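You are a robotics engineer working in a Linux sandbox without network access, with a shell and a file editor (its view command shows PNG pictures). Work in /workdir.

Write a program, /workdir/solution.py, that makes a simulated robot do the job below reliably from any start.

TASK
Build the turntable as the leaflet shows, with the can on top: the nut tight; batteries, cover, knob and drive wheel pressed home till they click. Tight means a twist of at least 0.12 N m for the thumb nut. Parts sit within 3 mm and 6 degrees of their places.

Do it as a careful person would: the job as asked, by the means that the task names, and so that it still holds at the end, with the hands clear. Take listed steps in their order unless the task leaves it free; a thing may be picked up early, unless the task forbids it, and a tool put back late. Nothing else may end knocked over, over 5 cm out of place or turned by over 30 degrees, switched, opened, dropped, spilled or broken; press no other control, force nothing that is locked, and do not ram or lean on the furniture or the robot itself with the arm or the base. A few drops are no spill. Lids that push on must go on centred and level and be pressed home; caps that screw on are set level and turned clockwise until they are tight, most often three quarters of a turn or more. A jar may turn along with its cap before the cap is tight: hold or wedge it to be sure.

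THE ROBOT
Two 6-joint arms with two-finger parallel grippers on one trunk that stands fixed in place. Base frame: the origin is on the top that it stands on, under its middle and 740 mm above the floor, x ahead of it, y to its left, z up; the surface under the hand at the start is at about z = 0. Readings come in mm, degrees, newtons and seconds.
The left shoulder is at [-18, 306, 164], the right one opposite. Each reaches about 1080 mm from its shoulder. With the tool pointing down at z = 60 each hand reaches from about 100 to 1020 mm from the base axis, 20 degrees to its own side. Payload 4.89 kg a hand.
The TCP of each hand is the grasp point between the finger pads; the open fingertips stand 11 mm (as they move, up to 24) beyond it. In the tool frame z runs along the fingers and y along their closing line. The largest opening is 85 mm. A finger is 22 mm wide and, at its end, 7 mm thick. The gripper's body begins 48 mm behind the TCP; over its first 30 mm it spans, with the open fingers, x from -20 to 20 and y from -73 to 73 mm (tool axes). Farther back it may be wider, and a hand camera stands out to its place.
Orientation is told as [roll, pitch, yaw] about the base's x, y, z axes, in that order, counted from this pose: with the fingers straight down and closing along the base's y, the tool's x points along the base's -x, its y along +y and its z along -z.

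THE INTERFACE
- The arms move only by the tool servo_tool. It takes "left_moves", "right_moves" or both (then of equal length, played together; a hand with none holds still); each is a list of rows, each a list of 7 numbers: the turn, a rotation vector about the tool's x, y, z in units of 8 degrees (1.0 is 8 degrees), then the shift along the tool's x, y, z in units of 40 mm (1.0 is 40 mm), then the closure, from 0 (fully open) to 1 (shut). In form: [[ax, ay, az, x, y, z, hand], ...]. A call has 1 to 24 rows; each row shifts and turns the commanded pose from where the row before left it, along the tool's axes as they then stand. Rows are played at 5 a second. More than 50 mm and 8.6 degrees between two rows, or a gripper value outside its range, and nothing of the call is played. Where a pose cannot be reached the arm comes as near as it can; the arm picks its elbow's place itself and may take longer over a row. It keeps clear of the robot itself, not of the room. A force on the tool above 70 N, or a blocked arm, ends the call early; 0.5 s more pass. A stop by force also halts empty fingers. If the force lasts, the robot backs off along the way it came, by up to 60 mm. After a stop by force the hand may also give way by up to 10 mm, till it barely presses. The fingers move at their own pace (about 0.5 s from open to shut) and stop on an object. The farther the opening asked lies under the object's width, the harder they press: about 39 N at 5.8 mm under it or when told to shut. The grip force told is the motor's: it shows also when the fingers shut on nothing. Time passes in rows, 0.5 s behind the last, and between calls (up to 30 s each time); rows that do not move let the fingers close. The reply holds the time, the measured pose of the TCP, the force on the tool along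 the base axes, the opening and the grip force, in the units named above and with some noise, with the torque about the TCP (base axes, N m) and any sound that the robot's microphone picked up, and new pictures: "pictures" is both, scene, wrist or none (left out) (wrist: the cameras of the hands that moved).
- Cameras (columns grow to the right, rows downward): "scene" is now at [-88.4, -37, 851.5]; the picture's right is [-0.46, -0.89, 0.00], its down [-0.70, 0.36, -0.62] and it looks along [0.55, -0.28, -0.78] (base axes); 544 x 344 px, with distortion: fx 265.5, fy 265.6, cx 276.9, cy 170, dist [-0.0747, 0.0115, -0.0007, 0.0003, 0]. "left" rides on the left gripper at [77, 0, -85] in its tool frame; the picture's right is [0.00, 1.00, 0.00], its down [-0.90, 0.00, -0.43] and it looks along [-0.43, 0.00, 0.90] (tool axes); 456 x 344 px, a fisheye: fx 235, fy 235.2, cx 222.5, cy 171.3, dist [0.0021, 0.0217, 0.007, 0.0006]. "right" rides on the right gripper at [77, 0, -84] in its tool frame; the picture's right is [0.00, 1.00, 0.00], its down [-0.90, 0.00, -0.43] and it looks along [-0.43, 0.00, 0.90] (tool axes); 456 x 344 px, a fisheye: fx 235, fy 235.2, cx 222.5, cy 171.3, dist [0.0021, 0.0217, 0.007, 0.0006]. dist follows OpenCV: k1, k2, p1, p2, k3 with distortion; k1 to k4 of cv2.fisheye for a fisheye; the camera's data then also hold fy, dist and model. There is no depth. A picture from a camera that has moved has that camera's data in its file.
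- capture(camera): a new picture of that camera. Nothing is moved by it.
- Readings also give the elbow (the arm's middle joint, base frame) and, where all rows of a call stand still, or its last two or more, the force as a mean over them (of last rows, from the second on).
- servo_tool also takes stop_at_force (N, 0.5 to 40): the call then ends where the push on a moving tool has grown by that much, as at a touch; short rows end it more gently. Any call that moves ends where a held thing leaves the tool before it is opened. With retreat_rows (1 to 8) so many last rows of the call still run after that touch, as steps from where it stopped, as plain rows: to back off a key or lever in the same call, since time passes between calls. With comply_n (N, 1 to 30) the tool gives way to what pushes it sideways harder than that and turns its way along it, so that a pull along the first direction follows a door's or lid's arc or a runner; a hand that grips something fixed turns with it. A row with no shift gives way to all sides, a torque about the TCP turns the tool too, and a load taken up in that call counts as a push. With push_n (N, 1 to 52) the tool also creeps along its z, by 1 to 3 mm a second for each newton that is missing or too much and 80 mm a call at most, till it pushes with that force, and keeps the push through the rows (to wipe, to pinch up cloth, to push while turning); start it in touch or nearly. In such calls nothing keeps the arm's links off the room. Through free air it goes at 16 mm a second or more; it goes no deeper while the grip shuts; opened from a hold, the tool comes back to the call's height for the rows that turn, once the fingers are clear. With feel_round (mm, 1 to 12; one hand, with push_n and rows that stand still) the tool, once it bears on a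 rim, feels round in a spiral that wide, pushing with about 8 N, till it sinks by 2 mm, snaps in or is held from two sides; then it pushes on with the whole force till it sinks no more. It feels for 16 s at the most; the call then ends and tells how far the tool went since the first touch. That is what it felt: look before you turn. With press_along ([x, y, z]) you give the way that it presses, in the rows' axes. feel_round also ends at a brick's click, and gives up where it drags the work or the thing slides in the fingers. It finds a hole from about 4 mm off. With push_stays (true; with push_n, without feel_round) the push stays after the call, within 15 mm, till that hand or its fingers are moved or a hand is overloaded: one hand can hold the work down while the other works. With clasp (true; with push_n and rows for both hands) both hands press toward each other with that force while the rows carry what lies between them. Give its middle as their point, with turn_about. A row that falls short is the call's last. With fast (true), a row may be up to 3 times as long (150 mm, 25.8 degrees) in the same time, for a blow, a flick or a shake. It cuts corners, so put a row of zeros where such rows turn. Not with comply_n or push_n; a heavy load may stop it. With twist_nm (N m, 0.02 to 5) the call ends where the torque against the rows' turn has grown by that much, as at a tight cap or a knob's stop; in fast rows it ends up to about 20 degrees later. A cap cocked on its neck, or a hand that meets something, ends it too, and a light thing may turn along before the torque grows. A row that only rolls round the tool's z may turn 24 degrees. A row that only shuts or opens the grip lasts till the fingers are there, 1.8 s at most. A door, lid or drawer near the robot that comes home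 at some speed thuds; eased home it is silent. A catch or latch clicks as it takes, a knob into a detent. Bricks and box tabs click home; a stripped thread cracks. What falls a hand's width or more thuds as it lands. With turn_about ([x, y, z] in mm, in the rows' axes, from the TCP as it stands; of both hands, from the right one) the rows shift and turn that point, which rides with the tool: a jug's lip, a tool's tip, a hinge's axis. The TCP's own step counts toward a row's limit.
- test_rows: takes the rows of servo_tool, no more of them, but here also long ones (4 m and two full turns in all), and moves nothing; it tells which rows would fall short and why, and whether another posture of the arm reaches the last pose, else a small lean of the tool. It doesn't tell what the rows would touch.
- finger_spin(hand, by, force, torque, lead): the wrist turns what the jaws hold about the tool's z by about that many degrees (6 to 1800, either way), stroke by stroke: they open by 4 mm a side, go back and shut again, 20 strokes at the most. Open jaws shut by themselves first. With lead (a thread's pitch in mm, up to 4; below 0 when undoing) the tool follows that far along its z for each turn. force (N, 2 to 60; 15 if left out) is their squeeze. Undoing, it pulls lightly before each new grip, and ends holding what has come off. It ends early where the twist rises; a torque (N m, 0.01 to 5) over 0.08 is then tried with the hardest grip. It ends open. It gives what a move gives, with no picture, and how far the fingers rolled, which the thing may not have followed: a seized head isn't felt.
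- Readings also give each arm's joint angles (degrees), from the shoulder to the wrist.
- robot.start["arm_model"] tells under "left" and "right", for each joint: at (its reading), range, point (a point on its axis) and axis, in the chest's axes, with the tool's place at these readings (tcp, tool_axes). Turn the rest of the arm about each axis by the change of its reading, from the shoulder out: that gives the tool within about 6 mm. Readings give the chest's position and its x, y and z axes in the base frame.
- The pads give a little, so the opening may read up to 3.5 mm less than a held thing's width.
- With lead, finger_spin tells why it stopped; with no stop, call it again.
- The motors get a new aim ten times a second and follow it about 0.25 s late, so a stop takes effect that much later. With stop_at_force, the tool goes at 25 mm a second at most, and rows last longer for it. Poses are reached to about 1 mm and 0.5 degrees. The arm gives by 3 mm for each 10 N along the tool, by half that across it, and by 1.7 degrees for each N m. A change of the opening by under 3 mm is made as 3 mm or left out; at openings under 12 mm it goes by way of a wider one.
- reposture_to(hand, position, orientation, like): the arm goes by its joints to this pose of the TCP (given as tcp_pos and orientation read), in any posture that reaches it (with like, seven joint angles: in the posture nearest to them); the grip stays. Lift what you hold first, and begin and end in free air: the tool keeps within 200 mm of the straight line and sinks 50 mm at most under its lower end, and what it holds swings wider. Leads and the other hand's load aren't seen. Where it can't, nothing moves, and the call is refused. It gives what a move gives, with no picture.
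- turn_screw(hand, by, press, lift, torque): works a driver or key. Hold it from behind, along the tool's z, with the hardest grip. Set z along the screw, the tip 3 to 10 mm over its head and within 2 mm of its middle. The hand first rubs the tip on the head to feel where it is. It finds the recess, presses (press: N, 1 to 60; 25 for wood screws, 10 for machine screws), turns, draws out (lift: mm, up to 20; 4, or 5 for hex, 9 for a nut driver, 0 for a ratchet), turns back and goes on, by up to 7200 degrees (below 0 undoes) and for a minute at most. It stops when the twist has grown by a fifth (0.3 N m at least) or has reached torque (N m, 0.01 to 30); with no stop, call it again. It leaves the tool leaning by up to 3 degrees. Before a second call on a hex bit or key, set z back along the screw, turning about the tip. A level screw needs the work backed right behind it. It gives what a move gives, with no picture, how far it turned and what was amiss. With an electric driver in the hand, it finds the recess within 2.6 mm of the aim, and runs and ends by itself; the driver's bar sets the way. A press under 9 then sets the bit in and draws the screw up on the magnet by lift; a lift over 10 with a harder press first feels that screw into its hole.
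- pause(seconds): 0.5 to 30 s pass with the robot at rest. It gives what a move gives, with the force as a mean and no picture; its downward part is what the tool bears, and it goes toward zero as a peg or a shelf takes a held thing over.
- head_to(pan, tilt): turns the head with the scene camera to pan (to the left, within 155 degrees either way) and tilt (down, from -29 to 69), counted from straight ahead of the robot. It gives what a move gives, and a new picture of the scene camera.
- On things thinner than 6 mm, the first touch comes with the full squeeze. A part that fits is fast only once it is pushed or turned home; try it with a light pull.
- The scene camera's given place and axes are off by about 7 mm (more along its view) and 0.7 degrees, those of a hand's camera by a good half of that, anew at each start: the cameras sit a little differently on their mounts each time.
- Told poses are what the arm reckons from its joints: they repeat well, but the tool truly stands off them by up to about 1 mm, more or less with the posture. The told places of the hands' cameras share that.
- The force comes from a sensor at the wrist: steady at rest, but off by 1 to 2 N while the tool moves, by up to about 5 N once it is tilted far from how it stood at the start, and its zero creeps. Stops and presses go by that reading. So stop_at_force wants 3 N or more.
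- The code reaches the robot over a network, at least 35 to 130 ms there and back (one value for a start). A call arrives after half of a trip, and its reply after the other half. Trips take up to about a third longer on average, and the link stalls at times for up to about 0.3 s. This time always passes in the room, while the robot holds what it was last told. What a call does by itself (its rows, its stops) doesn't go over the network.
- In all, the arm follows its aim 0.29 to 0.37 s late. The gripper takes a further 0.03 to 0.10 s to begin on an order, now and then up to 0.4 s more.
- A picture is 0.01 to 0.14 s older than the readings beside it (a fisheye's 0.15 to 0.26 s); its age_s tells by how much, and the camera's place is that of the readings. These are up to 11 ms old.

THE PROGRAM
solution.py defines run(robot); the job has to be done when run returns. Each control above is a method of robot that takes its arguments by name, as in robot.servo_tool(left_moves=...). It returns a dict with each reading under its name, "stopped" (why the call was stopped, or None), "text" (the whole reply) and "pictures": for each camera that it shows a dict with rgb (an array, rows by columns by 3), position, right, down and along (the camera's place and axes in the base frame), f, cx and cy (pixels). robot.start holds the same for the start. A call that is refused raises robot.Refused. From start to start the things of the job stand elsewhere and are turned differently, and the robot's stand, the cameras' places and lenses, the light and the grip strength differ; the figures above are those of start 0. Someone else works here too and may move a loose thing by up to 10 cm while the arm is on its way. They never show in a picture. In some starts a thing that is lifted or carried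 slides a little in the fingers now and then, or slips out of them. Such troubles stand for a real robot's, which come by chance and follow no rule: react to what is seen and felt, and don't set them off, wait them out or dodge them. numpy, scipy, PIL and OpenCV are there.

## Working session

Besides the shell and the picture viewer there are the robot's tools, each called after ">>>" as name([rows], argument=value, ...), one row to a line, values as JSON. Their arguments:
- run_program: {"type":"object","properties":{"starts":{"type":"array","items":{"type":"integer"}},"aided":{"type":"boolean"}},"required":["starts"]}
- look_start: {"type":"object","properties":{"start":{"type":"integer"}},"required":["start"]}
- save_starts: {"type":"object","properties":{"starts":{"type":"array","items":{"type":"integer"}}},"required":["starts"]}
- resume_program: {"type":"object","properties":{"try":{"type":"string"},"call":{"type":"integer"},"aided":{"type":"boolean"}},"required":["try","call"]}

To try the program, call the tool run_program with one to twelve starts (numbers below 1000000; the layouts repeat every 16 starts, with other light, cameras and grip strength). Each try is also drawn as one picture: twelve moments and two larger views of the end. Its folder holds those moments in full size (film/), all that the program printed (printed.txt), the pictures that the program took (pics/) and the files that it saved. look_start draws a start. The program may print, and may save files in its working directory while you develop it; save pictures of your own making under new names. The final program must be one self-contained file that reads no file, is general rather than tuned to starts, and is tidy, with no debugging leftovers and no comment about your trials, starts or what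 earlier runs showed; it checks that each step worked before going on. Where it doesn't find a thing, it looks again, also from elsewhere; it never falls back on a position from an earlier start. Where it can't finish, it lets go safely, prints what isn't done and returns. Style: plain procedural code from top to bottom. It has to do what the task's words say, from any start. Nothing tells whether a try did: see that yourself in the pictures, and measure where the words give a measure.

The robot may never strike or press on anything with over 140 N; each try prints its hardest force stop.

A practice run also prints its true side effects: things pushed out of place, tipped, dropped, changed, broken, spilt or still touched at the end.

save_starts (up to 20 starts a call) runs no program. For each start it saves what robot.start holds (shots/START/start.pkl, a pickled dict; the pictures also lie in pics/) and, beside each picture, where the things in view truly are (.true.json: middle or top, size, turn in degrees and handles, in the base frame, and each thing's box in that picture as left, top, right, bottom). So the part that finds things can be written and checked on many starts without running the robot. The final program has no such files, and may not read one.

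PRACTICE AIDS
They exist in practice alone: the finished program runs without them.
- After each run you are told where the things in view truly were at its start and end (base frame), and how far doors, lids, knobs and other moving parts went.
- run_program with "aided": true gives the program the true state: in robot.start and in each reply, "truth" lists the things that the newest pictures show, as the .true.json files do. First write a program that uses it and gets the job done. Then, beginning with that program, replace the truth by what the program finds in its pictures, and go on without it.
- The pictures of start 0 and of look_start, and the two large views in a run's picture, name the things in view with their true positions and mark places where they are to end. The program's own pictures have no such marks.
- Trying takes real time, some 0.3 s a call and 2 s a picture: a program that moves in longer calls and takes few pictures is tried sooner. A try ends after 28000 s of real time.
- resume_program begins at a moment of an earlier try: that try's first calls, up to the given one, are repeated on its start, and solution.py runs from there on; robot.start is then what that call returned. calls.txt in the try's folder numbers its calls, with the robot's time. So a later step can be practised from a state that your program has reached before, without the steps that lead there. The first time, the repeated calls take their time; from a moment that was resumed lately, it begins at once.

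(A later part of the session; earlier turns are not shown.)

```bash
cd /workdir && cat src/p0_head.py src/pc_const.py src/p1_motion.py src/p3_plan.py
```

```text
"""Builds the display turntable with the right arm, in the order of the leaflet.

Lengths are in mm, angles in degrees. A pose of the hand is [x, y, z, yaw, pitch, roll]: the TCP,
the turn about the vertical, the lean about the closing line, and the lean across it.
"""
import functools
import itertools
from types import SimpleNamespace

import cv2
import numpy as np
from scipy import ndimage
from scipy.optimize import differential_evolution, least_squares, minimize
from scipy.spatial.transform import Rotation

DOWN = np.diag([-1.0, 1.0, -1.0])
UP = np.array([0.0, 0.0, 1.0])

rig = SimpleNamespace()


class Trouble(Exception):
    """A step cannot be finished."""


# ---------------------------------------------------------------- the kit

# The base in its own frame: u along its length toward the battery well, v toward its back.
DECK = 32.0
SPINDLE = np.array([-55.0, 0.0])
SOCKET = np.array([5.3, 56.1])
DIAL = np.array([88.0, -48.0])
WELL = np.array([88.0, 38.0])

# The height of the parts board, and how far behind the leaflet's foot the wall may begin.
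BOARD = 10.0
WALL = 140.0

# What stands up from the deck, as middle, radius and height.
FITTINGS = [(SPINDLE, 7, 80), (DIAL, 6, 44)] + [(SPINDLE + way, 12, 45) for way in ((50, 0), (-50, 0), (0, 50), (0, -50))]

# Each part's seat as u, v, z and yaw, in the order of the leaflet.
SEATS = {
    'battery 1': (88, 50.5, 20.4, 0), 'battery 2': (88, 25.5, 20.4, 0), 'knob': (*DIAL, 34, 0), 'cover': (*WELL, 30, 0),
    'motor': (*SOCKET, 14, 0), 'wheel': (*SOCKET, 46.5, 0),
    'roller 1': (-5, 0, 41, 0), 'roller 2': (-105, 0, 41, 0), 'roller 3': (-55, 50, 41, 90),
    'roller 4': (-55, -50, 41, 90), 'bearing': (*SPINDLE, 38.7, 0), 'platter': (*SPINDLE, 49, 0),
    'nut': (*SPINDLE, 72, 0), 'plinth': (*SPINDLE, 57, 0), 'can': (*SPINDLE, 90, 0)}

# Radius and height of each kind of part above its origin: the middle of those that lie, else the middle of the foot.
SIZE = dict(battery=(25, 7), roller=(12, 8), knob=(12, 17), wheel=(12, 11), nut=(12.5, 12.5), bearing=(12, 10),
            motor=(12.5, 41), plinth=(28, 40), can=(22.5, 128), platter=(70, 22), cover=(42, 16))

# Width between the pads, height of the fingertips above the origin, and how much wider the fingers come down.
GRIP = dict(battery=(14, -2.5, 10), roller=(16, -3, 10), knob=(24, 5, 14), wheel=(24, 2.5, 14), nut=(25, 3, 14),
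            bearing=(24, 2.5, 14), motor=(25, 19, 14), plinth=(56, 16, 14), can=(45, 72, 18), platter=(36, 11, 16),
            cover=(12, 8, 14))

# For a part that has to be set right: where along its z it is held, and its length if that fits between the pads.
HOLD = dict(battery=0, roller=0, knob=8.5, wheel=5.5, nut=6, bearing=5, motor=16, plinth=20, can=80, platter=16, cover=11)
LENGTH = dict(battery=50, roller=24, knob=17, wheel=11, nut=12.5, bearing=10, plinth=40)

# The height of the plate beneath a handle or hub.
PLATE = dict(cover=6.5, platter=9.5)

# The parts that lie: the height of their axis on the board, and their radius.
LYING = dict(battery=15.3, roller=16.0)
RADII = dict(battery=7.0, roller=8.0)
TABLE_RGB = np.array([0.85, 1.0, 0.83], np.float32)


def kind_of(name):
    return name.split()[0]


# ---------------------------------------------------------------- moving the hand

def axes(pose):
    """The tool's axes as the columns of a matrix."""
    return Rotation.from_euler('ZXY', [pose[3], pose[5], pose[4]], degrees=True).as_matrix() @ DOWN


def pose_with(tool):
    """A pose at the origin with the given axes."""
    yaw, roll, pitch = Rotation.from_matrix(tool @ DOWN).as_euler('ZXY', degrees=True)
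    return np.array([0, 0, 0, yaw, pitch, roll])


def wrap(angle, period=360.0):
    return (angle + period / 2) % period - period / 2


def heading(angle):
    return np.array([np.cos(np.radians(angle)), np.sin(np.radians(angle)), 0.0])


def shifted(pose, by):
    return np.r_[pose[:3] + by, pose[3:]]


def backed(pose, by):
    """The pose drawn back along the fingers."""
    return shifted(pose, -by * axes(pose)[:, 2])


def finger_reach(opening):
    """How far the fingertips stand beyond the TCP."""
    return 24.0 - 13.0 * (opening / 85.0) ** 2.8


def measured():
    turn = Rotation.from_euler('xyz', rig.reading['right_orientation'], degrees=True)
    yaw, roll, pitch = turn.as_euler('ZXY', degrees=True)
    return np.r_[rig.reading['right_tcp_pos'], rig.pose[3] + wrap(yaw - rig.pose[3]), pitch, roll]


def rows_through(poses):
    rows, last = [], rig.pose
    for pose in poses:
        frame = axes(last)
        turn = Rotation.from_matrix(frame.T @ axes(pose)).as_rotvec(degrees=True)
        row = np.r_[turn / 8, frame.T @ (pose[:3] - last[:3]) / 40, 1 - rig.opening / 85]
        rows.append([float(value) for value in row.round(6)])
        last = pose
    return rows


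def in_steps(poses, step):
    """Even steps along the way from the commanded pose through the given ones."""
    way = np.array([rig.pose, *poses])
    legs = np.diff(way, axis=0)
    rows = np.maximum(np.linalg.norm(legs[:, :3], axis=1) / step, np.linalg.norm(legs[:, 3:], axis=1) / 7.5)
    marks = np.r_[0, np.cumsum(rows + 1e-9)]
    at = np.linspace(0, marks[-1], int(np.ceil(marks[-1])) + 1)[1:]
    return list(np.array([np.interp(at, marks, column) for column in way.T]).T)


def take_reading(reading):
    rig.reading = reading
    rig.clicked = rig.clicked or any(word in str(reading.get('heard')) for word in ('snap', 'click'))


def resync():
    """Take the measured pose for the commanded one, after the robot has changed that itself."""
    rig.pose, rig.trust = measured(), 1


def play(poses, step=40.0, rest=0, **options):
    """Move through the poses and rest for some rows; returns why it stopped early, or None."""
    steps = in_steps(poses, step) if len(poses) else []
    steps += [steps[-1] if steps else rig.pose] * rest
    while steps:
        part, steps = steps[:24], steps[24:]
        first = rig.pose
        take_reading(rig.robot.servo_tool(right_moves=rows_through(part), **options))
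        rig.pose = part[-1]
        if rig.held and rig.reading['right_opening'] < rig.held.width - 4:
            name, rig.held = rig.held.name, None
            resync()
            raise Trouble(f'the {name} slipped out')
        if rig.reading['stopped']:
            way = rig.pose[:3] - first[:3]
            if 'as was asked' in rig.reading['stopped'] and way.any():
                share = (measured()[:3] - first[:3]) @ way / (way @ way)
                rig.pose, rig.trust = first + share * (rig.pose - first), min(rig.trust, 3)
            else:
                resync()
            return rig.reading['stopped']
        if 'right hand out of reach' in rig.reading['text']:
            resync()
            return 'out of reach'
    return None


def move(*poses, step=40.0, rest=2):
    """A move through free air, which has to arrive."""
    stopped = play(poses, step, rest)
    if stopped:
        raise Trouble(f'the arm was stopped ({stopped})')
    error = measured() - rig.pose
    if np.abs(error).max() > 4:
        resync()
        raise Trouble('the arm fell short of its aim')
    if rest:
        rig.trust = min(rig.trust + 1, 10)
        rig.pose = rig.pose + error / rig.trust


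def set_opening(opening):
    """Drive the fingers to an opening; returns the opening that they reach."""
    rig.opening = float(np.clip(opening, 0, 85))
    play([], rest=2)
    return rig.reading['right_opening']


def force():
    return np.array(rig.reading['right_ft_force'])


def park_left_arm(start):
    """Take the left hand up and to its own side, out of the right arm's way."""
    x, y, z = start['left_tcp_pos']
    frame = Rotation.from_euler('xyz', start['left_orientation'], degrees=True).as_matrix() @ DOWN
    rows = []
    for shift, count in (([0, 0, 370 - z], 4), ([380 - x, 260 - y, 0], 14)):
        rows += [[0, 0, 0, *map(float, frame.T @ shift / 40 / count), 0]] * count
    take_reading(rig.robot.servo_tool(left_moves=rows))


# ---------------------------------------------------------------- choosing poses and ways

def polar(point):
    x, y = point[:2] - rig.shoulder[:2]
    return np.hypot(x, y), np.degrees(np.arctan2(y, x))


def arm_margin(pose):
    """Roughly how far the arm stays from folding onto itself, and the angle of its last joint."""
    frame = axes(pose)
    tcp = pose[:3] - rig.shoulder
    wrist = tcp - 242 * frame[:, 2]
    swing = np.degrees(np.arctan2(wrist[1], wrist[0]) - np.arcsin(min(1, 127 / np.hypot(*wrist[:2]))))
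    side = heading(swing + 90)
    link = np.cross(frame[:, 2], side)
    fold = wrist - 100 * link / np.linalg.norm(link)
    points = np.array([tcp - back * frame[:, 2] for back in (90, 140, 190, 242)] + [tcp + frame @ [85, 0, -100]])
    gaps = np.linalg.norm(points - np.clip(points @ side, 0, 170)[:, None] * side, axis=1)
    margin = min(np.hypot(fold @ heading(swing), fold[2]) - 157, np.hypot(*wrist[:2]) - 196, gaps[:4].min() - 143, gaps[4] - 103)
    return margin, swing - pose[3]


def unwound(pose):
    """The same pose, with its yaw counted so that the last joint stays within its range."""
    joint = arm_margin(pose)[1]
    return pose + np.array([0, 0, 0, joint - wrap(joint), 0, 0])


def hand_points(opening):
    """Points on the outside of fingers, linkage, body and camera, in the tool's frame."""
    half, tip = opening / 2, finger_reach(opening)
    points = []
    for x, y, z in ((11, half, tip), (11, half + 7, tip), (9, half + 14, tip - 6), (11, half + 14, tip - 22),
                    (11, half, tip - 37), (15, half + 28, tip - 44), (15, 45 + half * 0.7, tip - 70),
                    (20, 66 + half * 0.17, -80), (20, 20, -50), (28, 28, -105), (28, 28, -150)):
        points += [(i * x, j * y, z) for i in (-1, 0, 1) for j in (-1, 1)]
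    points += [(x, y, z) for x, z in ((70, -84), (98, -98), (55, -110), (-62, -85), (-35, -85)) for y in (-20, 0, 20)]
    return np.array(points)


def arm_points(pose, opening):
    """Points on the outside of hand and wrist at a pose."""
    wrist = [(x, y, z) for x in (-45, 45) for y in (-45, 45) for z in (-200, -290)]
    return pose[:3] + np.vstack([hand_points(opening), wrist]) @ axes(pose).T


def held_points(pose, held):
    """Points on the outside of a held part at a pose of the hand."""
    return pose[:3] + (held.origin + hull(kind_of(held.name)) @ held.frame.T) @ axes(pose).T


def to_frame(place, points):
    """Points in the frame of a thing that stands at [x, y, yaw, z]."""
    offset = points - np.r_[place[:2], 0]
    return np.stack([offset @ heading(place[2]), offset @ heading(place[2] + 90), offset[..., 2]], -1)


def from_frame(place, points):
    points = np.asarray(points, float)
    return (np.r_[place[:2], 0] + points[..., :1] * heading(place[2]) + points[..., 1:2] * heading(place[2] + 90)
            + points[..., 2:] * UP)


def surroundings(points, reach=0.0, ignore=()):
    """For each thing: how far aside of it the points are, less their reach, and how high it is there."""
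    for name, place in rig.things.items():
        u, v, _ = to_frame(place, points).T
        if name in ignore:
            continue
        if name == 'leaflet':
            yield np.maximum(abs(u) - 210, -v - 6) - reach, np.clip(1.85 * (v + 6 + reach), 0, 265)
            yield WALL - v - reach, 300.0
        elif name == 'base':
            yield np.maximum(abs(u) - 140, abs(v) - 88) - reach, DECK
            for (a, b), radius, height in FITTINGS:
                yield np.hypot(u - a, v - b) - radius - reach, height
        else:
            radius, height = SIZE[kind_of(name)]
            yield np.hypot(u, v) - radius - reach, place[3] + height


def hand_room(poses, opening, ignore=()):
    """The least distance of the hand from the things on the table."""
    points = np.vstack([arm_points(pose, opening) for pose in poses])
    gaps = [np.maximum(aside, points[:, 2] - top).min() for aside, top in surroundings(points, 0, ignore)]
    return min(gaps + [points[:, 2].min() + 20])


def headroom(pose):
    """How far the hand could sink, with what it holds, and still pass well over everything."""
    points = arm_points(pose, rig.opening)
    reach = np.full(len(points), 12.0)
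    if rig.held:
        load = held_points(pose, rig.held)
        foot = np.r_[load[:, :2].mean(axis=0), load[:, 2].min()]
        points = np.vstack([points, foot])
        reach = np.r_[reach, np.hypot(*(load - foot).T[:2]).max() + 12]
    ground = np.full(len(points), BOARD)
    for aside, top in surroundings(points, reach):
        ground = np.maximum(ground, (aside < 0) * top)
    return (points[:, 2] - ground).min() - 10


def column(pose, rise, height):
    """The way down to a pose from the given height: along the fingers, the last part straight down."""
    low = shifted(pose, rise * UP)
    return [backed(low, max(0.0, height - low[2]) / -axes(pose)[2, 2]), low, pose]


def swing_between(first, last, bulge=0.0):
    """A way round the arm's foot, bent outward wherever the arm would fold onto itself."""
    (r0, a0), (r1, a1) = polar(first), polar(last)
    count = max((np.linalg.norm(last[:3] - first[:3]) + abs(bulge)) / 14, np.abs(last[3:] - first[3:]).max() / 8)
    margins = [min(arm_margin(pose)[0], 25) for pose in (first, last)]
    way = [first]
    for share in np.linspace(0, 1, int(count) + 2)[1:-1]:
        pose = first + share * (last - first)
        outward = heading(a0 + share * (a1 - a0))
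        pose[:2] = rig.shoulder[:2] + (r0 + share * (r1 - r0) + bulge * np.sin(np.pi * share)) * outward[:2]
        wanted = min(25, margins[0] + 150 * share, margins[1] + 150 * (1 - share))
        for _ in range(60):
            if arm_margin(pose)[0] >= wanted:
                break
            pose = shifted(pose, 4 * outward)
        way.append(pose)
    return np.array(way + [last])


def playable(poses):
    return 'every row is in reach' in rig.robot.test_rows(right_moves=rows_through(poses))['text']


def in_reach(poses):
    """Whether the arm gets to the first pose and on through the others, with a little to spare."""
    way = list(swing_between(column(rig.pose, 0, poses[0][2])[0], poses[0]))
    way = way[::-max(1, len(way) // 8)][::-1] + poses[1:]
    inward = -4 * heading(polar(poses[-1])[1])
    way += [shifted(poses[-1], inward - 3 * UP), shifted(poses[-2], inward)]
    return playable(way)


def travel(goal):
    """Go to a pose in free air by a level way that is clear of everything."""
    for height in range(int(max(rig.pose[2], goal[2])), 400, 15):
        way = swing_between(column(rig.pose, 0, height)[0], column(goal, 0, height)[0])
        if all(headroom(pose) > 5 for pose in way):
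            break
    move(*way, goal)


def low_way(goal, bulge):
    """A way for the held part that follows the height of what lies beneath it, and the cost of that way."""
    way = swing_between(rig.pose, goal, bulge)
    for pose in way:
        wanted = min(arm_margin(pose)[0], 25)
        pose[2] -= headroom(pose)
        while arm_margin(pose)[0] < wanted and pose[2] < 400:
            pose[2] += 5
    gone = np.r_[0, np.cumsum(np.linalg.norm(np.diff(way[:, :2], axis=0), axis=1) + 1)]
    heights = ndimage.maximum_filter1d(way[:, 2], 3)
    heights[[0, -1]] = np.maximum(heights[[0, -1]], [rig.pose[2], goal[2]])
    way[:, 2] = (heights - abs(gone[:, None] - gone)).max(axis=1)
    return (way[1:, 2] - rig.held.origin[2]) @ np.diff(gone), way


def carry(goal):
    """Bring the held part to a pose, calmly and by the way on which it has least to fall."""
    for _, way in sorted((low_way(goal, bulge) for bulge in range(-200, 151, 50)), key=lambda option: option[0]):
        if playable(way[::len(way) // 24 + 1]):
            break
    note('carry', len(way), way[::max(1, len(way) // 10), 2] - rig.held.origin[2], min(arm_margin(pose)[0] for pose in way))
    move(*way, goal, step=16)
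```

```bash
cd /workdir && cat src/p2a_camera.py src/p2b_find.py src/p2c_pose.py
```

```text
# ---------------------------------------------------------------- the hand's camera

def camera_frame(view, mount=None):
    """Axes and place of the camera, corrected for how it sits on its mount."""
    mount = rig.mount if mount is None else mount
    return view.axes @ Rotation.from_rotvec(mount[3:], degrees=True).as_matrix(), view.place + view.axes @ mount[:3]


def project(view, points, mount=None):
    frame, eye = camera_frame(view, mount)
    local = (points - eye) @ frame
    aside = np.hypot(local[..., 0], local[..., 1]) + 1e-9
    angle = np.arctan2(aside, local[..., 2])
    scale = angle * np.polyval([*view.dist[::-1], 1], angle ** 2) / aside
    return view.centre + view.focal * scale[..., None] * local[..., :2]


def sample(image, pixels):
    """The image's values at the pixels; zero outside of it."""
    table = pixels.astype(np.float32).reshape(-1, pixels.shape[-2], 2)
    return cv2.remap(image, table, None, cv2.INTER_LINEAR).reshape(pixels.shape[:-1] + image.shape[2:])


def cover_up(view, points):
    """Mark the outline of the points as hiding what lies behind."""
    hull = cv2.convexHull(project(view, points).round().astype(np.int32))
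    cv2.fillConvexPoly(view.clear, hull, 0)
    cv2.polylines(view.clear, [hull], True, 0, 5)


def view_of(picture, pose, opening):
    """A picture with its colours told against the table's, and with the fingers masked."""
    frame = Rotation.from_matrix(np.array([picture['right'], picture['down'], picture['along']]).T).as_matrix()
    view = SimpleNamespace(axes=frame, place=np.array(picture['position']), dist=picture["dist"], pose=pose, colours={},
                           focal=np.array([picture['f'], picture['fy']]), centre=np.array([picture['cx'], picture['cy']]))
    rgb = picture['rgb'].astype(np.float32)
    rows, columns = np.indices(rgb.shape[:2])
    view.clear = (np.hypot(columns - view.centre[0], rows - view.centre[1]) < 1.1 * view.focal[0]).astype(np.float32)
    view.clear[[0, 1, -2, -1]] = view.clear[:, [0, 1, -2, -1]] = 0
    hand = hand_points(opening)
    for side in (-1, 1):
        cover_up(view, pose[:3] + hand[(side * hand[:, 1] > 0) & (abs(hand[:, 0]) < 20)] @ axes(pose).T)
        cover_up(view, pose[:3] + np.array([(15, side * y, z) for y in (30, 75) for z in (-35, -60, -80)]) @ axes(pose).T)
    cover_up(view, pose[:3] + np.array([(20, y, z) for y in (-30, 30) for z in (-48, -70)]) @ axes(pose).T)

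    seen = rgb[view.clear > 0] + 1
    if rig.table is None:
        rig.table = np.median(seen[seen[:, 1] > 0.54 * (seen[:, 0] + seen[:, 2])], axis=0)
    table = seen[np.ptp(np.log(seen / rig.table), axis=1) < 0.08]
    if len(table) > 3000:
        rig.table = rig.table * np.median(table[:, 1]) / rig.table[1]
    view.rgb = rgb / rig.table * TABLE_RGB
    red, green, blue = np.log(cv2.GaussianBlur(view.rgb, (0, 0), 0.7) + 0.08).transpose(2, 0, 1)
    view.tones = np.dstack([red - green, blue - green, (red + green + blue) / 3])
    return view


def look():
    picture = rig.robot.capture(camera='right')['pictures']['right']
    return view_of(picture, measured(), rig.reading['right_opening'])


def across(view, points, tangents):
    """Pixels of points on an outline, and unit vectors across the outline in the picture."""
    pixels = project(view, points)
    along = project(view, points + 0.1 * tangents) - pixels
    return pixels, along[:, ::-1] * [1, -1] / np.linalg.norm(along, axis=1, keepdims=True)


def box_outline(u, v, z, half_u, half_v, corner, step):
    """Points and tangents along the straight sides of a level rectangle, anticlockwise."""
    points, tangents = [], []
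    for angle, out, half in ((0, half_u, half_v), (90, half_v, half_u), (180, half_u, half_v), (270, half_v, half_u)):
        for along in np.linspace(corner - half, half - corner, int(2 * (half - corner) / step) + 1):
            points.append([u, v, z] + out * heading(angle) + along * heading(angle + 90))
            tangents.append(heading(angle + 90))
    return np.array(points), np.array(tangents)


def ring_outline(u, v, z, radius, count):
    angles = np.arange(count) * 360 / count
    return [u, v, z] + radius * np.array([heading(a) for a in angles]), np.array([heading(a + 90) for a in angles])


def base_edges(view, place, reach):
    """Where the deck's edges show in a view, each searched within some pixels of where it is expected.

    Each row holds a point of the base, its pixel, the edge's normal (zero if not met) and whether it runs along u.
    """
    light = view.rgb.mean(axis=2)
    green = 3 * (view.rgb[..., 1] - light)
    outlines = [(box_outline(0, 0, DECK, 140, 88, 18, 6), green)]
    if 'cover' not in rig.fitted:
        outlines.append((box_outline(*WELL, DECK, 26.75, 31, 4, 4), light))
    if 'motor' not in rig.fitted:
        outlines.append((ring_outline(*SOCKET, DECK, 13.1, 24), light))
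    edges = []
    steps = np.arange(-reach - 3, reach + 3.1, 0.25)
    for (local, tangents), image in outlines:
        lengthwise = abs(tangents[:, 0]) > 0.7
        points, tangents = from_frame(place, local), from_frame([0, 0, place[2]], tangents)
        pixels, normals = across(view, points, tangents)
        outward = np.cross(tangents, UP)
        normals *= np.sign(np.sum((project(view, points + outward) - pixels) * normals, axis=1))[:, None]
        strips = [pixels[:, None] + steps[:, None] * normals[:, None] + side * (normals[:, None, ::-1] * [1, -1])
                  for side in (-1, 0, 1)]
        rise = 4 * ndimage.gaussian_filter1d(np.mean([sample(image, strip) for strip in strips], 0), 3.2, 1, order=1)
        rise = rise[:, 12:-12]
        best = rise.argmax(axis=1)
        before, peak, after = (rise[np.arange(len(best)), np.clip(best + k, 0, rise.shape[1] - 1)] for k in (-1, 0, 1))
        offset = steps[12 + best] + 0.125 * (before - after) / np.minimum(before - 2 * peak + after, -1e-9)
        shown = sample(view.clear, strips[1]).min(axis=1) > 0.9
        if image is green:
            shown &= np.sum((points - view.place) * outward, axis=1) > 5
        met = (peak > 0.02) & (peak > before) & (peak > after)
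        edges.append(np.c_[local, pixels + offset[:, None] * normals, normals * met[:, None], lengthwise][shown])
    return np.vstack(edges)


def fit_base(views, reaches, leeway):
    """Fit the base's place and the camera's seat to the deck's edges; returns the share of them that agree.

    leeway is how far each of nine figures may be off: x, y and yaw, then the camera's shift and turn.
    The share is that of the worst view and, in it, of the worse of the base's two directions that show.
    """
    first = np.r_[rig.things['base'][:3], rig.mount]

    def gaps(change):
        place, mount = np.split(first + change * leeway, [3])
        return [np.sum((edge[:, 3:5] - project(view, from_frame(place, edge[:, :3]), mount)) * edge[:, 5:7], axis=1)
                for view, edge in zip(views, edges)]

    change = np.zeros(9)
    for reach in reaches:
        edges = [base_edges(view, rig.things['base'], reach) for view in views]
        change = least_squares(lambda change: np.concatenate(gaps(change) + [0.3 * change]), change,
                               loss='soft_l1' if reach > 3 else 'cauchy', f_scale=0.15 * reach).x
        rig.things['base'], rig.mount = np.split(first + change * leeway, [3])
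    shares = []
    for gap, edge in zip(gaps(change), edges):
        agree = (abs(gap) < 0.8) & edge[:, 5:7].any(axis=1)
        shares += [agree[edge[:, 7] == way].mean() for way in (0, 1) if np.sum(edge[:, 7] == way) >= 10]
    return min(shares, default=0.0)


# ---------------------------------------------------------------- finding things

# Colours as ranges of log(red / green), log(blue / green) and log(brightness), the table's brightness being 1.
COLOURS = dict(
    table=((-0.24, -0.09), (-0.28, -0.1), (-2, 1)), red=((0.65, 2), (-0.3, 0.1), (-2, 1)),
    yellow=((0, 0.42), (-2, -0.5), (-2, 1)), black=((-0.06, 0.12), (-0.45, 0.1), (-3, -0.55)),
    dark=((-0.11, 0.12), (-0.2, 0.1), (-3, -0.9)), hole=((-2, 2), (-2, 2), (-3, -1.6)), rose=((0.1, 0.7), (-0.2, 0.03), (-1, 0.6)),
    steel=((-0.04, 0.1), (-0.17, 0.04), (-0.7, 1)), bronze=((0.06, 0.32), (-1, -0.2), (-2, 1)),
    purple=((0.13, 0.7), (0.04, 0.4), (-2, 0.3)), cream=((0.03, 0.1), (-0.18, -0.09), (0, 1)),
    white=((-0.04, 0.05), (-0.07, 0.03), (0.15, 1)), blue=((-1.5, -0.02), (0.12, 1.5), (-2, 1)),
    brown=((0.04, 0.5), (-0.5, -0.09), (-2, 1)), grey=((-0.05, 0.02), (-0.01, 0.08), (-0.8, 0.2)))

# How things look from above, as patches: colour ('not' before it for any other), height, the range of distances
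# from a core, and that core's half length, half width and middle.
LOOKS = dict(
    base=[('grey', 32, 0, 10, 126, 74), ('grey', 32, 1, 10, 126, 74), ('not grey', 32, 22, 34, 126, 74)],
    leaflet=[('white', 0, 0, 5, 200, 0, 0, 7), ('not white', 0, 0, 5, 200, 0, 0, -9),
             ('not white', 0, 0, 8, 0, 0, 225, 6), ('not white', 0, 0, 8, 0, 0, -225, 6)],
    platter=[('white', 8, 30, 67), ('not white', 8, 75, 85)],
    cover=[('white', 4, 0, 3, 25, 29), ('not white', 4, 9, 15, 25, 29)],
    can=[('cream', 128, 0, 20), ('not cream', 128, 28, 36), ('brown', 50, 0, 15)],
    plinth=[('purple', 38, 0, 26), ('not purple', 38, 36, 44)],
    battery=[('blue', 17, 0, 5, 19, 0), ('not blue', 17, 11, 15, 19, 0)],
    knob=[('red', 17, 0, 10), ('not red', 17, 18, 24)],
    wheel=[('yellow', 11, 0, 4.5), ('black', 11, 8.5, 11.5), ('not black', 11, 18, 24)],
    nut=[('yellow', 12, 0, 7), ('yellow', 12, 8, 11.5), ('not yellow', 12, 17, 23)],
    motor=[('bronze', 31, 0, 3), ('steel', 30, 7, 11.5), ('table', 30, 17, 24)],
    roller=[('yellow', 18, 0, 2, 3, 4), ('not yellow', 18, 7, 12, 3, 4), ('not black', 18, 4, 8, 3, 4)],
    bearing=[('not rose', 10, 0, 2.5), ('not bronze', 10, 0, 3.5), ('rose', 10, 6, 10), ('not rose', 10, 16, 22),
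             ('not red', 10, 0, 4)])
LOOKS_TIPPED = dict(
    can=[[('brown', 30, 0, 15), ('not brown', 30, 75, 85)]],
    wheel=[[('dark', 12, 0, 6), ('not dark', 12, 19, 25)]],
    motor=[[('steel', 15, 0, 9), ('not steel', 15, 26, 32)], [('bronze', 12, 0, 3), ('not bronze', 12, 8, 14)]],
    bearing=[[('not table', 16, 0, 5), ('table', 16, 18, 24)], [('rose', 12, 0, 5), ('not rose', 12, 18, 24)]])


def likeness(view, colour):
    """How much each pixel is of the colour, from 0 to 1."""
    if colour.startswith('not '):
        return 1 - likeness(view, colour[4:])
    if colour not in view.colours:
        low, high = np.array(COLOURS[colour], np.float32).T
        outside = np.maximum(np.maximum(low - view.tones, view.tones - high), 0) / np.float32([0.04, 0.04, 0.25])
        view.colours[colour] = np.exp(-np.sum(outside ** 2, axis=2))
    return view.colours[colour]


def spot(looks, views, middle, span, cell, yaws=(0,), lift=0.0):
    """The places within a span of the middle that have the looks, as (score, [x, y, yaw]), best first."""
    patches = [patch + (0,) * (8 - len(patch)) for patch in looks]
    rim = int(max(np.hypot(a + abs(u), b + abs(v)) + far for _, _, _, far, a, b, u, v in patches) / cell) + 1
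    xs, ys = (centre + cell * np.arange(-(half // cell) - rim, half // cell + rim + 1)
              for centre, half in zip(middle[:2], np.broadcast_to(span, 2)))
    plans = {}
    for height in {patch[1] for patch in patches}:
        points = np.stack(np.broadcast_arrays(xs[:, None], ys, height + lift), -1)
        for view in views:
            pixels, rays = project(view, points), points - view.place
            weight = sample(view.clear, pixels) * (rays[..., 2] ** 2 / np.sum(rays ** 2, axis=2)) ** 2
            for colour in {patch[0] for patch in patches if patch[1] == height}:
                both = np.float32([weight * sample(likeness(view, colour), pixels), weight])
                plans[colour, height] = plans.get((colour, height), 0) + both
    around = np.stack(np.broadcast_arrays(*(cell * np.indices((2 * rim + 1,) * 2) - cell * rim), 0), -1)
    scores = []
    for yaw in yaws:
        along, aside, _ = to_frame([0, 0, yaw], around).transpose(2, 0, 1)
        score = 1.0
        for colour, height, near, far, a, b, u, v in patches:
            gap = np.hypot(np.maximum(abs(along - u) - a, 0), np.maximum(abs(aside - v) - b, 0))
            kernel = np.float32((gap >= near) & (gap <= far))
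            like, weight = (cv2.filter2D(plan, -1, kernel / kernel.sum())[rim:-rim, rim:-rim] for plan in plans[colour, height])
            score = score * np.clip(like / (weight + 0.02), 0, 1)
        scores.append(score)
    best, turn = np.max(scores, axis=0), np.argmax(scores, axis=0)
    peaks = np.argwhere((best == ndimage.maximum_filter(best, int(24 / cell))) & (best > 0.02))
    found = [(best[i, j], np.array([xs[rim + i], ys[rim + j], yaws[turn[i, j]]], float)) for i, j in peaks]
    return sorted(found, key=lambda peak: -peak[0])


# The parts as stacks of cylinders (from, to, radius) along their own z, or their x for those that lie.
SHAPES = dict(
    battery=[(-24.25, 24.25, 6.6)], roller=[(-5.5, 5.5, 7.4)], knob=[(0, 16, 11.75)], nut=[(0, 12, 12.1)],
    wheel=[(0, 10, 11.75), (11.25, 11.25, 7.4)], bearing=[(10.5, 10.5, 9.5), (10.5, 10.5, 6.5)],
    motor=[(0, 28, 12.25), (28, 32, 4.25)], plinth=[(0, 39.5, 27.75), (39.5, 39.5, 23.25)],
    can=[(0, 104.5, 22.5), (104.5, 125, 18.5)], platter=[(0, 8.5, 70), (8.5, 21.5, 17.75), (21.5, 21.5, 4)])
PLATES = [(0, 0, 5.5, 30.75, 35), (0, 0, 15, 15.75, 6.25)]


def outline(name, eye):
    """Points and tangents of the edges that a part shows to an eye, all in the part's own frame."""
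    if name == 'cover':
        return map(np.vstack, zip(*(box_outline(*plate, 2, 2) for plate in PLATES)))
    order = [2, 0, 1] if name in ('battery', 'roller') else [0, 1, 2]
    eye = eye[np.argsort(order)]
    pieces = []
    for low, high, radius in SHAPES[name]:
        for end, faces_eye in {low: eye[2] < low, high: eye[2] > high}.items():
            points, tangents = ring_outline(0, 0, end, radius, int(min(4 * radius, 90)))
            shown = faces_eye | (points[:, :2] @ eye[:2] > radius ** 2)
            pieces.append((points[shown], tangents[shown]))
        if np.hypot(*eye[:2]) > 1.5 * radius:
            turn = np.degrees(np.arccos(radius / np.hypot(*eye[:2])))
            heights = np.arange(low + 1, high, 1.5 if order[0] else 3)[:, None] * UP
            for side in (-turn, turn):
                edge = radius * heading(np.degrees(np.arctan2(eye[1], eye[0])) + side)
                pieces.append((edge + heights, 0 * heights + UP))
    return (np.vstack(part)[:, order] for part in zip(*pieces))


def trace(name, view, origin, frame, shifts, turns=()):
    """Fit a part's outline to a view, within the given shifts and turns (vectors, as long as they may be).

    Returns how well its edges show, from 0 to 1, and the part's origin and axes.
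    """
    moves = np.array([np.r_[shift, 0, 0, 0] for shift in shifts] + [np.r_[0, 0, 0, turn] for turn in turns], float)
    steps = np.arange(-24, 24.1, 0.25)
    for share in (1, 0.3, 0.1):
        points, tangents = outline(name, (camera_frame(view)[1] - origin) @ frame)
        points = points @ frame.T
        pixels, normals = across(view, origin + points, tangents @ frame.T)
        strips = pixels[:, None] + steps[:, None] * normals[:, None]
        slope = ndimage.gaussian_filter1d(sample(view.tones, strips), 2.0, 1, order=1) * [4, 4, 3]
        clear = ndimage.minimum_filter1d(sample(view.clear, strips), 9, 1) > 0.9
        strength = np.linalg.norm(slope, axis=2)
        strength = np.where(clear, strength / (strength + 0.1), 0.15)
        rates = [np.sum((project(view, origin + points + 0.01 * (move[:3] + np.cross(np.radians(move[3:]), points)))
                         - pixels) * normals, axis=1) / 0.01 for move in moves]
        trials = share * (np.indices((21,) * len(moves)).reshape(len(moves), -1).T / 10 - 1)
        at = np.stack(np.broadcast_arrays((trials @ rates - steps[0]) / 0.25, np.arange(len(points))), -1)
        scores = sample(strength.astype(np.float32), at).mean(axis=1)
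        best = trials[scores.argmax()] @ moves
        origin, frame = origin + best[:3], Rotation.from_rotvec(best[3:], degrees=True).as_matrix() @ frame
    return scores.max(), origin, frame


def level(yaw):
    return np.array([heading(yaw), heading(yaw + 90), UP]).T


# ---------------------------------------------------------------- telling how a fallen part lies

# The parts as solids along their axis: colour, how much that counts, from, to, and the radius or a box's half sides.
SOLIDS = dict(
    battery=[('blue', 1, -24.5, 24, 7), ('not blue', 2, 24, 25.5, 2.7)],
    roller=[('not yellow', 0.3, -12, -5.5, 2), ('yellow', 1, -5.5, 5.5, 7.7), ('not yellow', 0.3, 5.5, 12, 2)],
    knob=[('hole', 4, -0.1, 0, 3.5), ('red', 1, 0, 16.5, 12)],
    wheel=[('dark', 1, 0, 10.5, 12), ('yellow', 1, 10.5, 11, 7.4)],
    nut=[('hole', 4, -0.1, 0, 3.5), ('yellow', 1, 0, 12, 12.3)],
    bearing=[('not rose', 0.3, -0.2, -0.1, 6), ('rose', 1, -0.1, 0, 10), ('not rose', 0.3, 0, 10, 12),
             ('rose', 1, 10, 10.1, 10), ('not rose', 0.3, 10.1, 10.2, 6)],
    motor=[('dark', 1, 0, 3, 12.3), ('steel', 1, 3, 28, 12.3), ('bronze', 2, 28, 32, 4.3), ('steel', 1, 32, 41, 1.8)],
    plinth=[('hole', 4, -0.1, 0, 19), ('purple', 1, 0, 39.5, 28), ('purple', 1, 39.5, 39.6, 23)],
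    can=[('brown', 1, 0, 104, 22.5), ('cream', 1, 104, 127, 18.5)],
    platter=[('white', 1, 0, 8.5, 70), ('white', 1, 8.5, 21.5, 18)],
    cover=[('white', 1, 0, 5.5, 31, 35), ('white', 1, 5.5, 15, 16, 6)])

# Blurred edges make a part seem this much nearer to the camera.
BLUR = 0.8


@functools.cache
def corners(low, high, *size):
    """Points on the two rims of a solid."""
    if len(size) == 2:
        return np.array([(i * size[0], j * size[1], z) for z in (low, high) for i in (-1, 1) for j in (-1, 1)])
    return np.vstack([ring_outline(0, 0, z, size[0], 16)[0] for z in (low, high)])


@functools.cache
def hull(kind):
    """Points on the rims of a part, in its own frame."""
    points = np.vstack([corners(*solid[2:]) for solid in SOLIDS[kind]])
    return points[:, [2, 0, 1]] if kind in LYING else points


def window(kind, view, point):
    """A cut-out of a view round a point: what each pixel gains as background, as each of the solids, or as an edge."""
    size = np.linalg.norm(np.ptp(hull(kind), axis=0)) / 2
    scale = 48 * np.linalg.norm(point - view.place) / view.focal[0] / (1.4 * size + 25)
    corner = project(view, point) - 48 / scale
    pixels = corner + np.indices((96, 96)).T / scale
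    tones = cv2.GaussianBlur(sample(view.tones, pixels), (0, 0), 0.7)
    slope = max(scale, 1) * np.linalg.norm(np.gradient(tones, axis=(0, 1)), axis=(0, 3))
    gains = [weight * (sample(likeness(view, colour), pixels) - 0.5) for colour, weight, *_ in SOLIDS[kind]]
    gains = np.array([0 * slope, *gains, 5 * (slope / (slope + 0.1) - 0.3)])
    clear = ndimage.minimum_filter(sample(view.clear, pixels), 3) > 0.9
    return SimpleNamespace(view=view, corner=corner, scale=scale, gains=(gains * clear).reshape(len(gains), -1))


def agreement(kind, windows, origin, frame):
    """Paint the part into the cut-outs, from far to near; returns the gain of that, and the area covered."""
    gain = area = 0
    points = origin + np.array([corners(*solid[2:]) for solid in SOLIDS[kind]]) @ frame.T
    for cut in windows:
        pixels = (16 * cut.scale * (project(cut.view, points) - cut.corner)).astype(np.int32)
        eye = (cut.view.place - origin) @ frame[:, 2]
        labels = np.zeros((96, 96), np.uint8)
        for index in np.argsort([min(eye - solid[2], solid[3] - eye) for solid in SOLIDS[kind]]):
            rim = cv2.convexHull(pixels[index])
            cv2.fillConvexPoly(labels, rim, int(index) + 1, shift=4)
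            cv2.polylines(labels, [rim], True, len(points) + 1, shift=4)
        covered = np.flatnonzero(labels)
        gain, area = gain + cut.gains[labels.flat[covered], covered].sum(), area + len(covered)
    return gain, area


def attitude(kind, views, point):
    """How a part lies whose middle is near a point: how well that agrees with the views, its origin and its axes."""
    windows = [window(kind, view, point) for view in views]
    span = 12 + 0.4 * max(SIZE[kind])

    def placed(figures):
        frame = Rotation.from_euler('ZYZ', figures[3:], degrees=True).as_matrix()
        return figures[:3] - HOLD[kind] * frame[:, 2], frame

    def cost(figures):
        return 100 * max(0, abs(figures[:3] - point).max() - span) - agreement(kind, windows, *placed(figures))[0]

    def refined(figures):
        simplex = figures + np.vstack([np.zeros(6), np.diag([2, 2, 2, 15, 15, 15])])
        return minimize(cost, figures, method='Nelder-Mead', options=dict(initial_simplex=simplex, maxfev=250)).x

    bounds = [(value - span, value + span) for value in point] + [(-200, 200), (-100, 200), (-100, 100)]
    best = differential_evolution(cost, bounds, maxiter=50, seed=0, polish=False).x
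    for _ in range(2):
        turns = (0, 0, 0), (0, 180, 0), (90, 0, 0), (90, 180, 0), (0, 90, 0), (0, -90, 0), (0, 0, 90)
        best = min((refined(best + np.r_[0, 0, 0, turn]) for turn in turns), key=cost)
    if kind == 'bearing':
        best[4] = wrap(best[4], 180)
    origin, frame = placed(best)
    gain, area = agreement(kind, windows, origin, frame)
    return gain / (area + 1), origin - BLUR * UP, frame[:, [2, 0, 1]] if kind in LYING else frame
```

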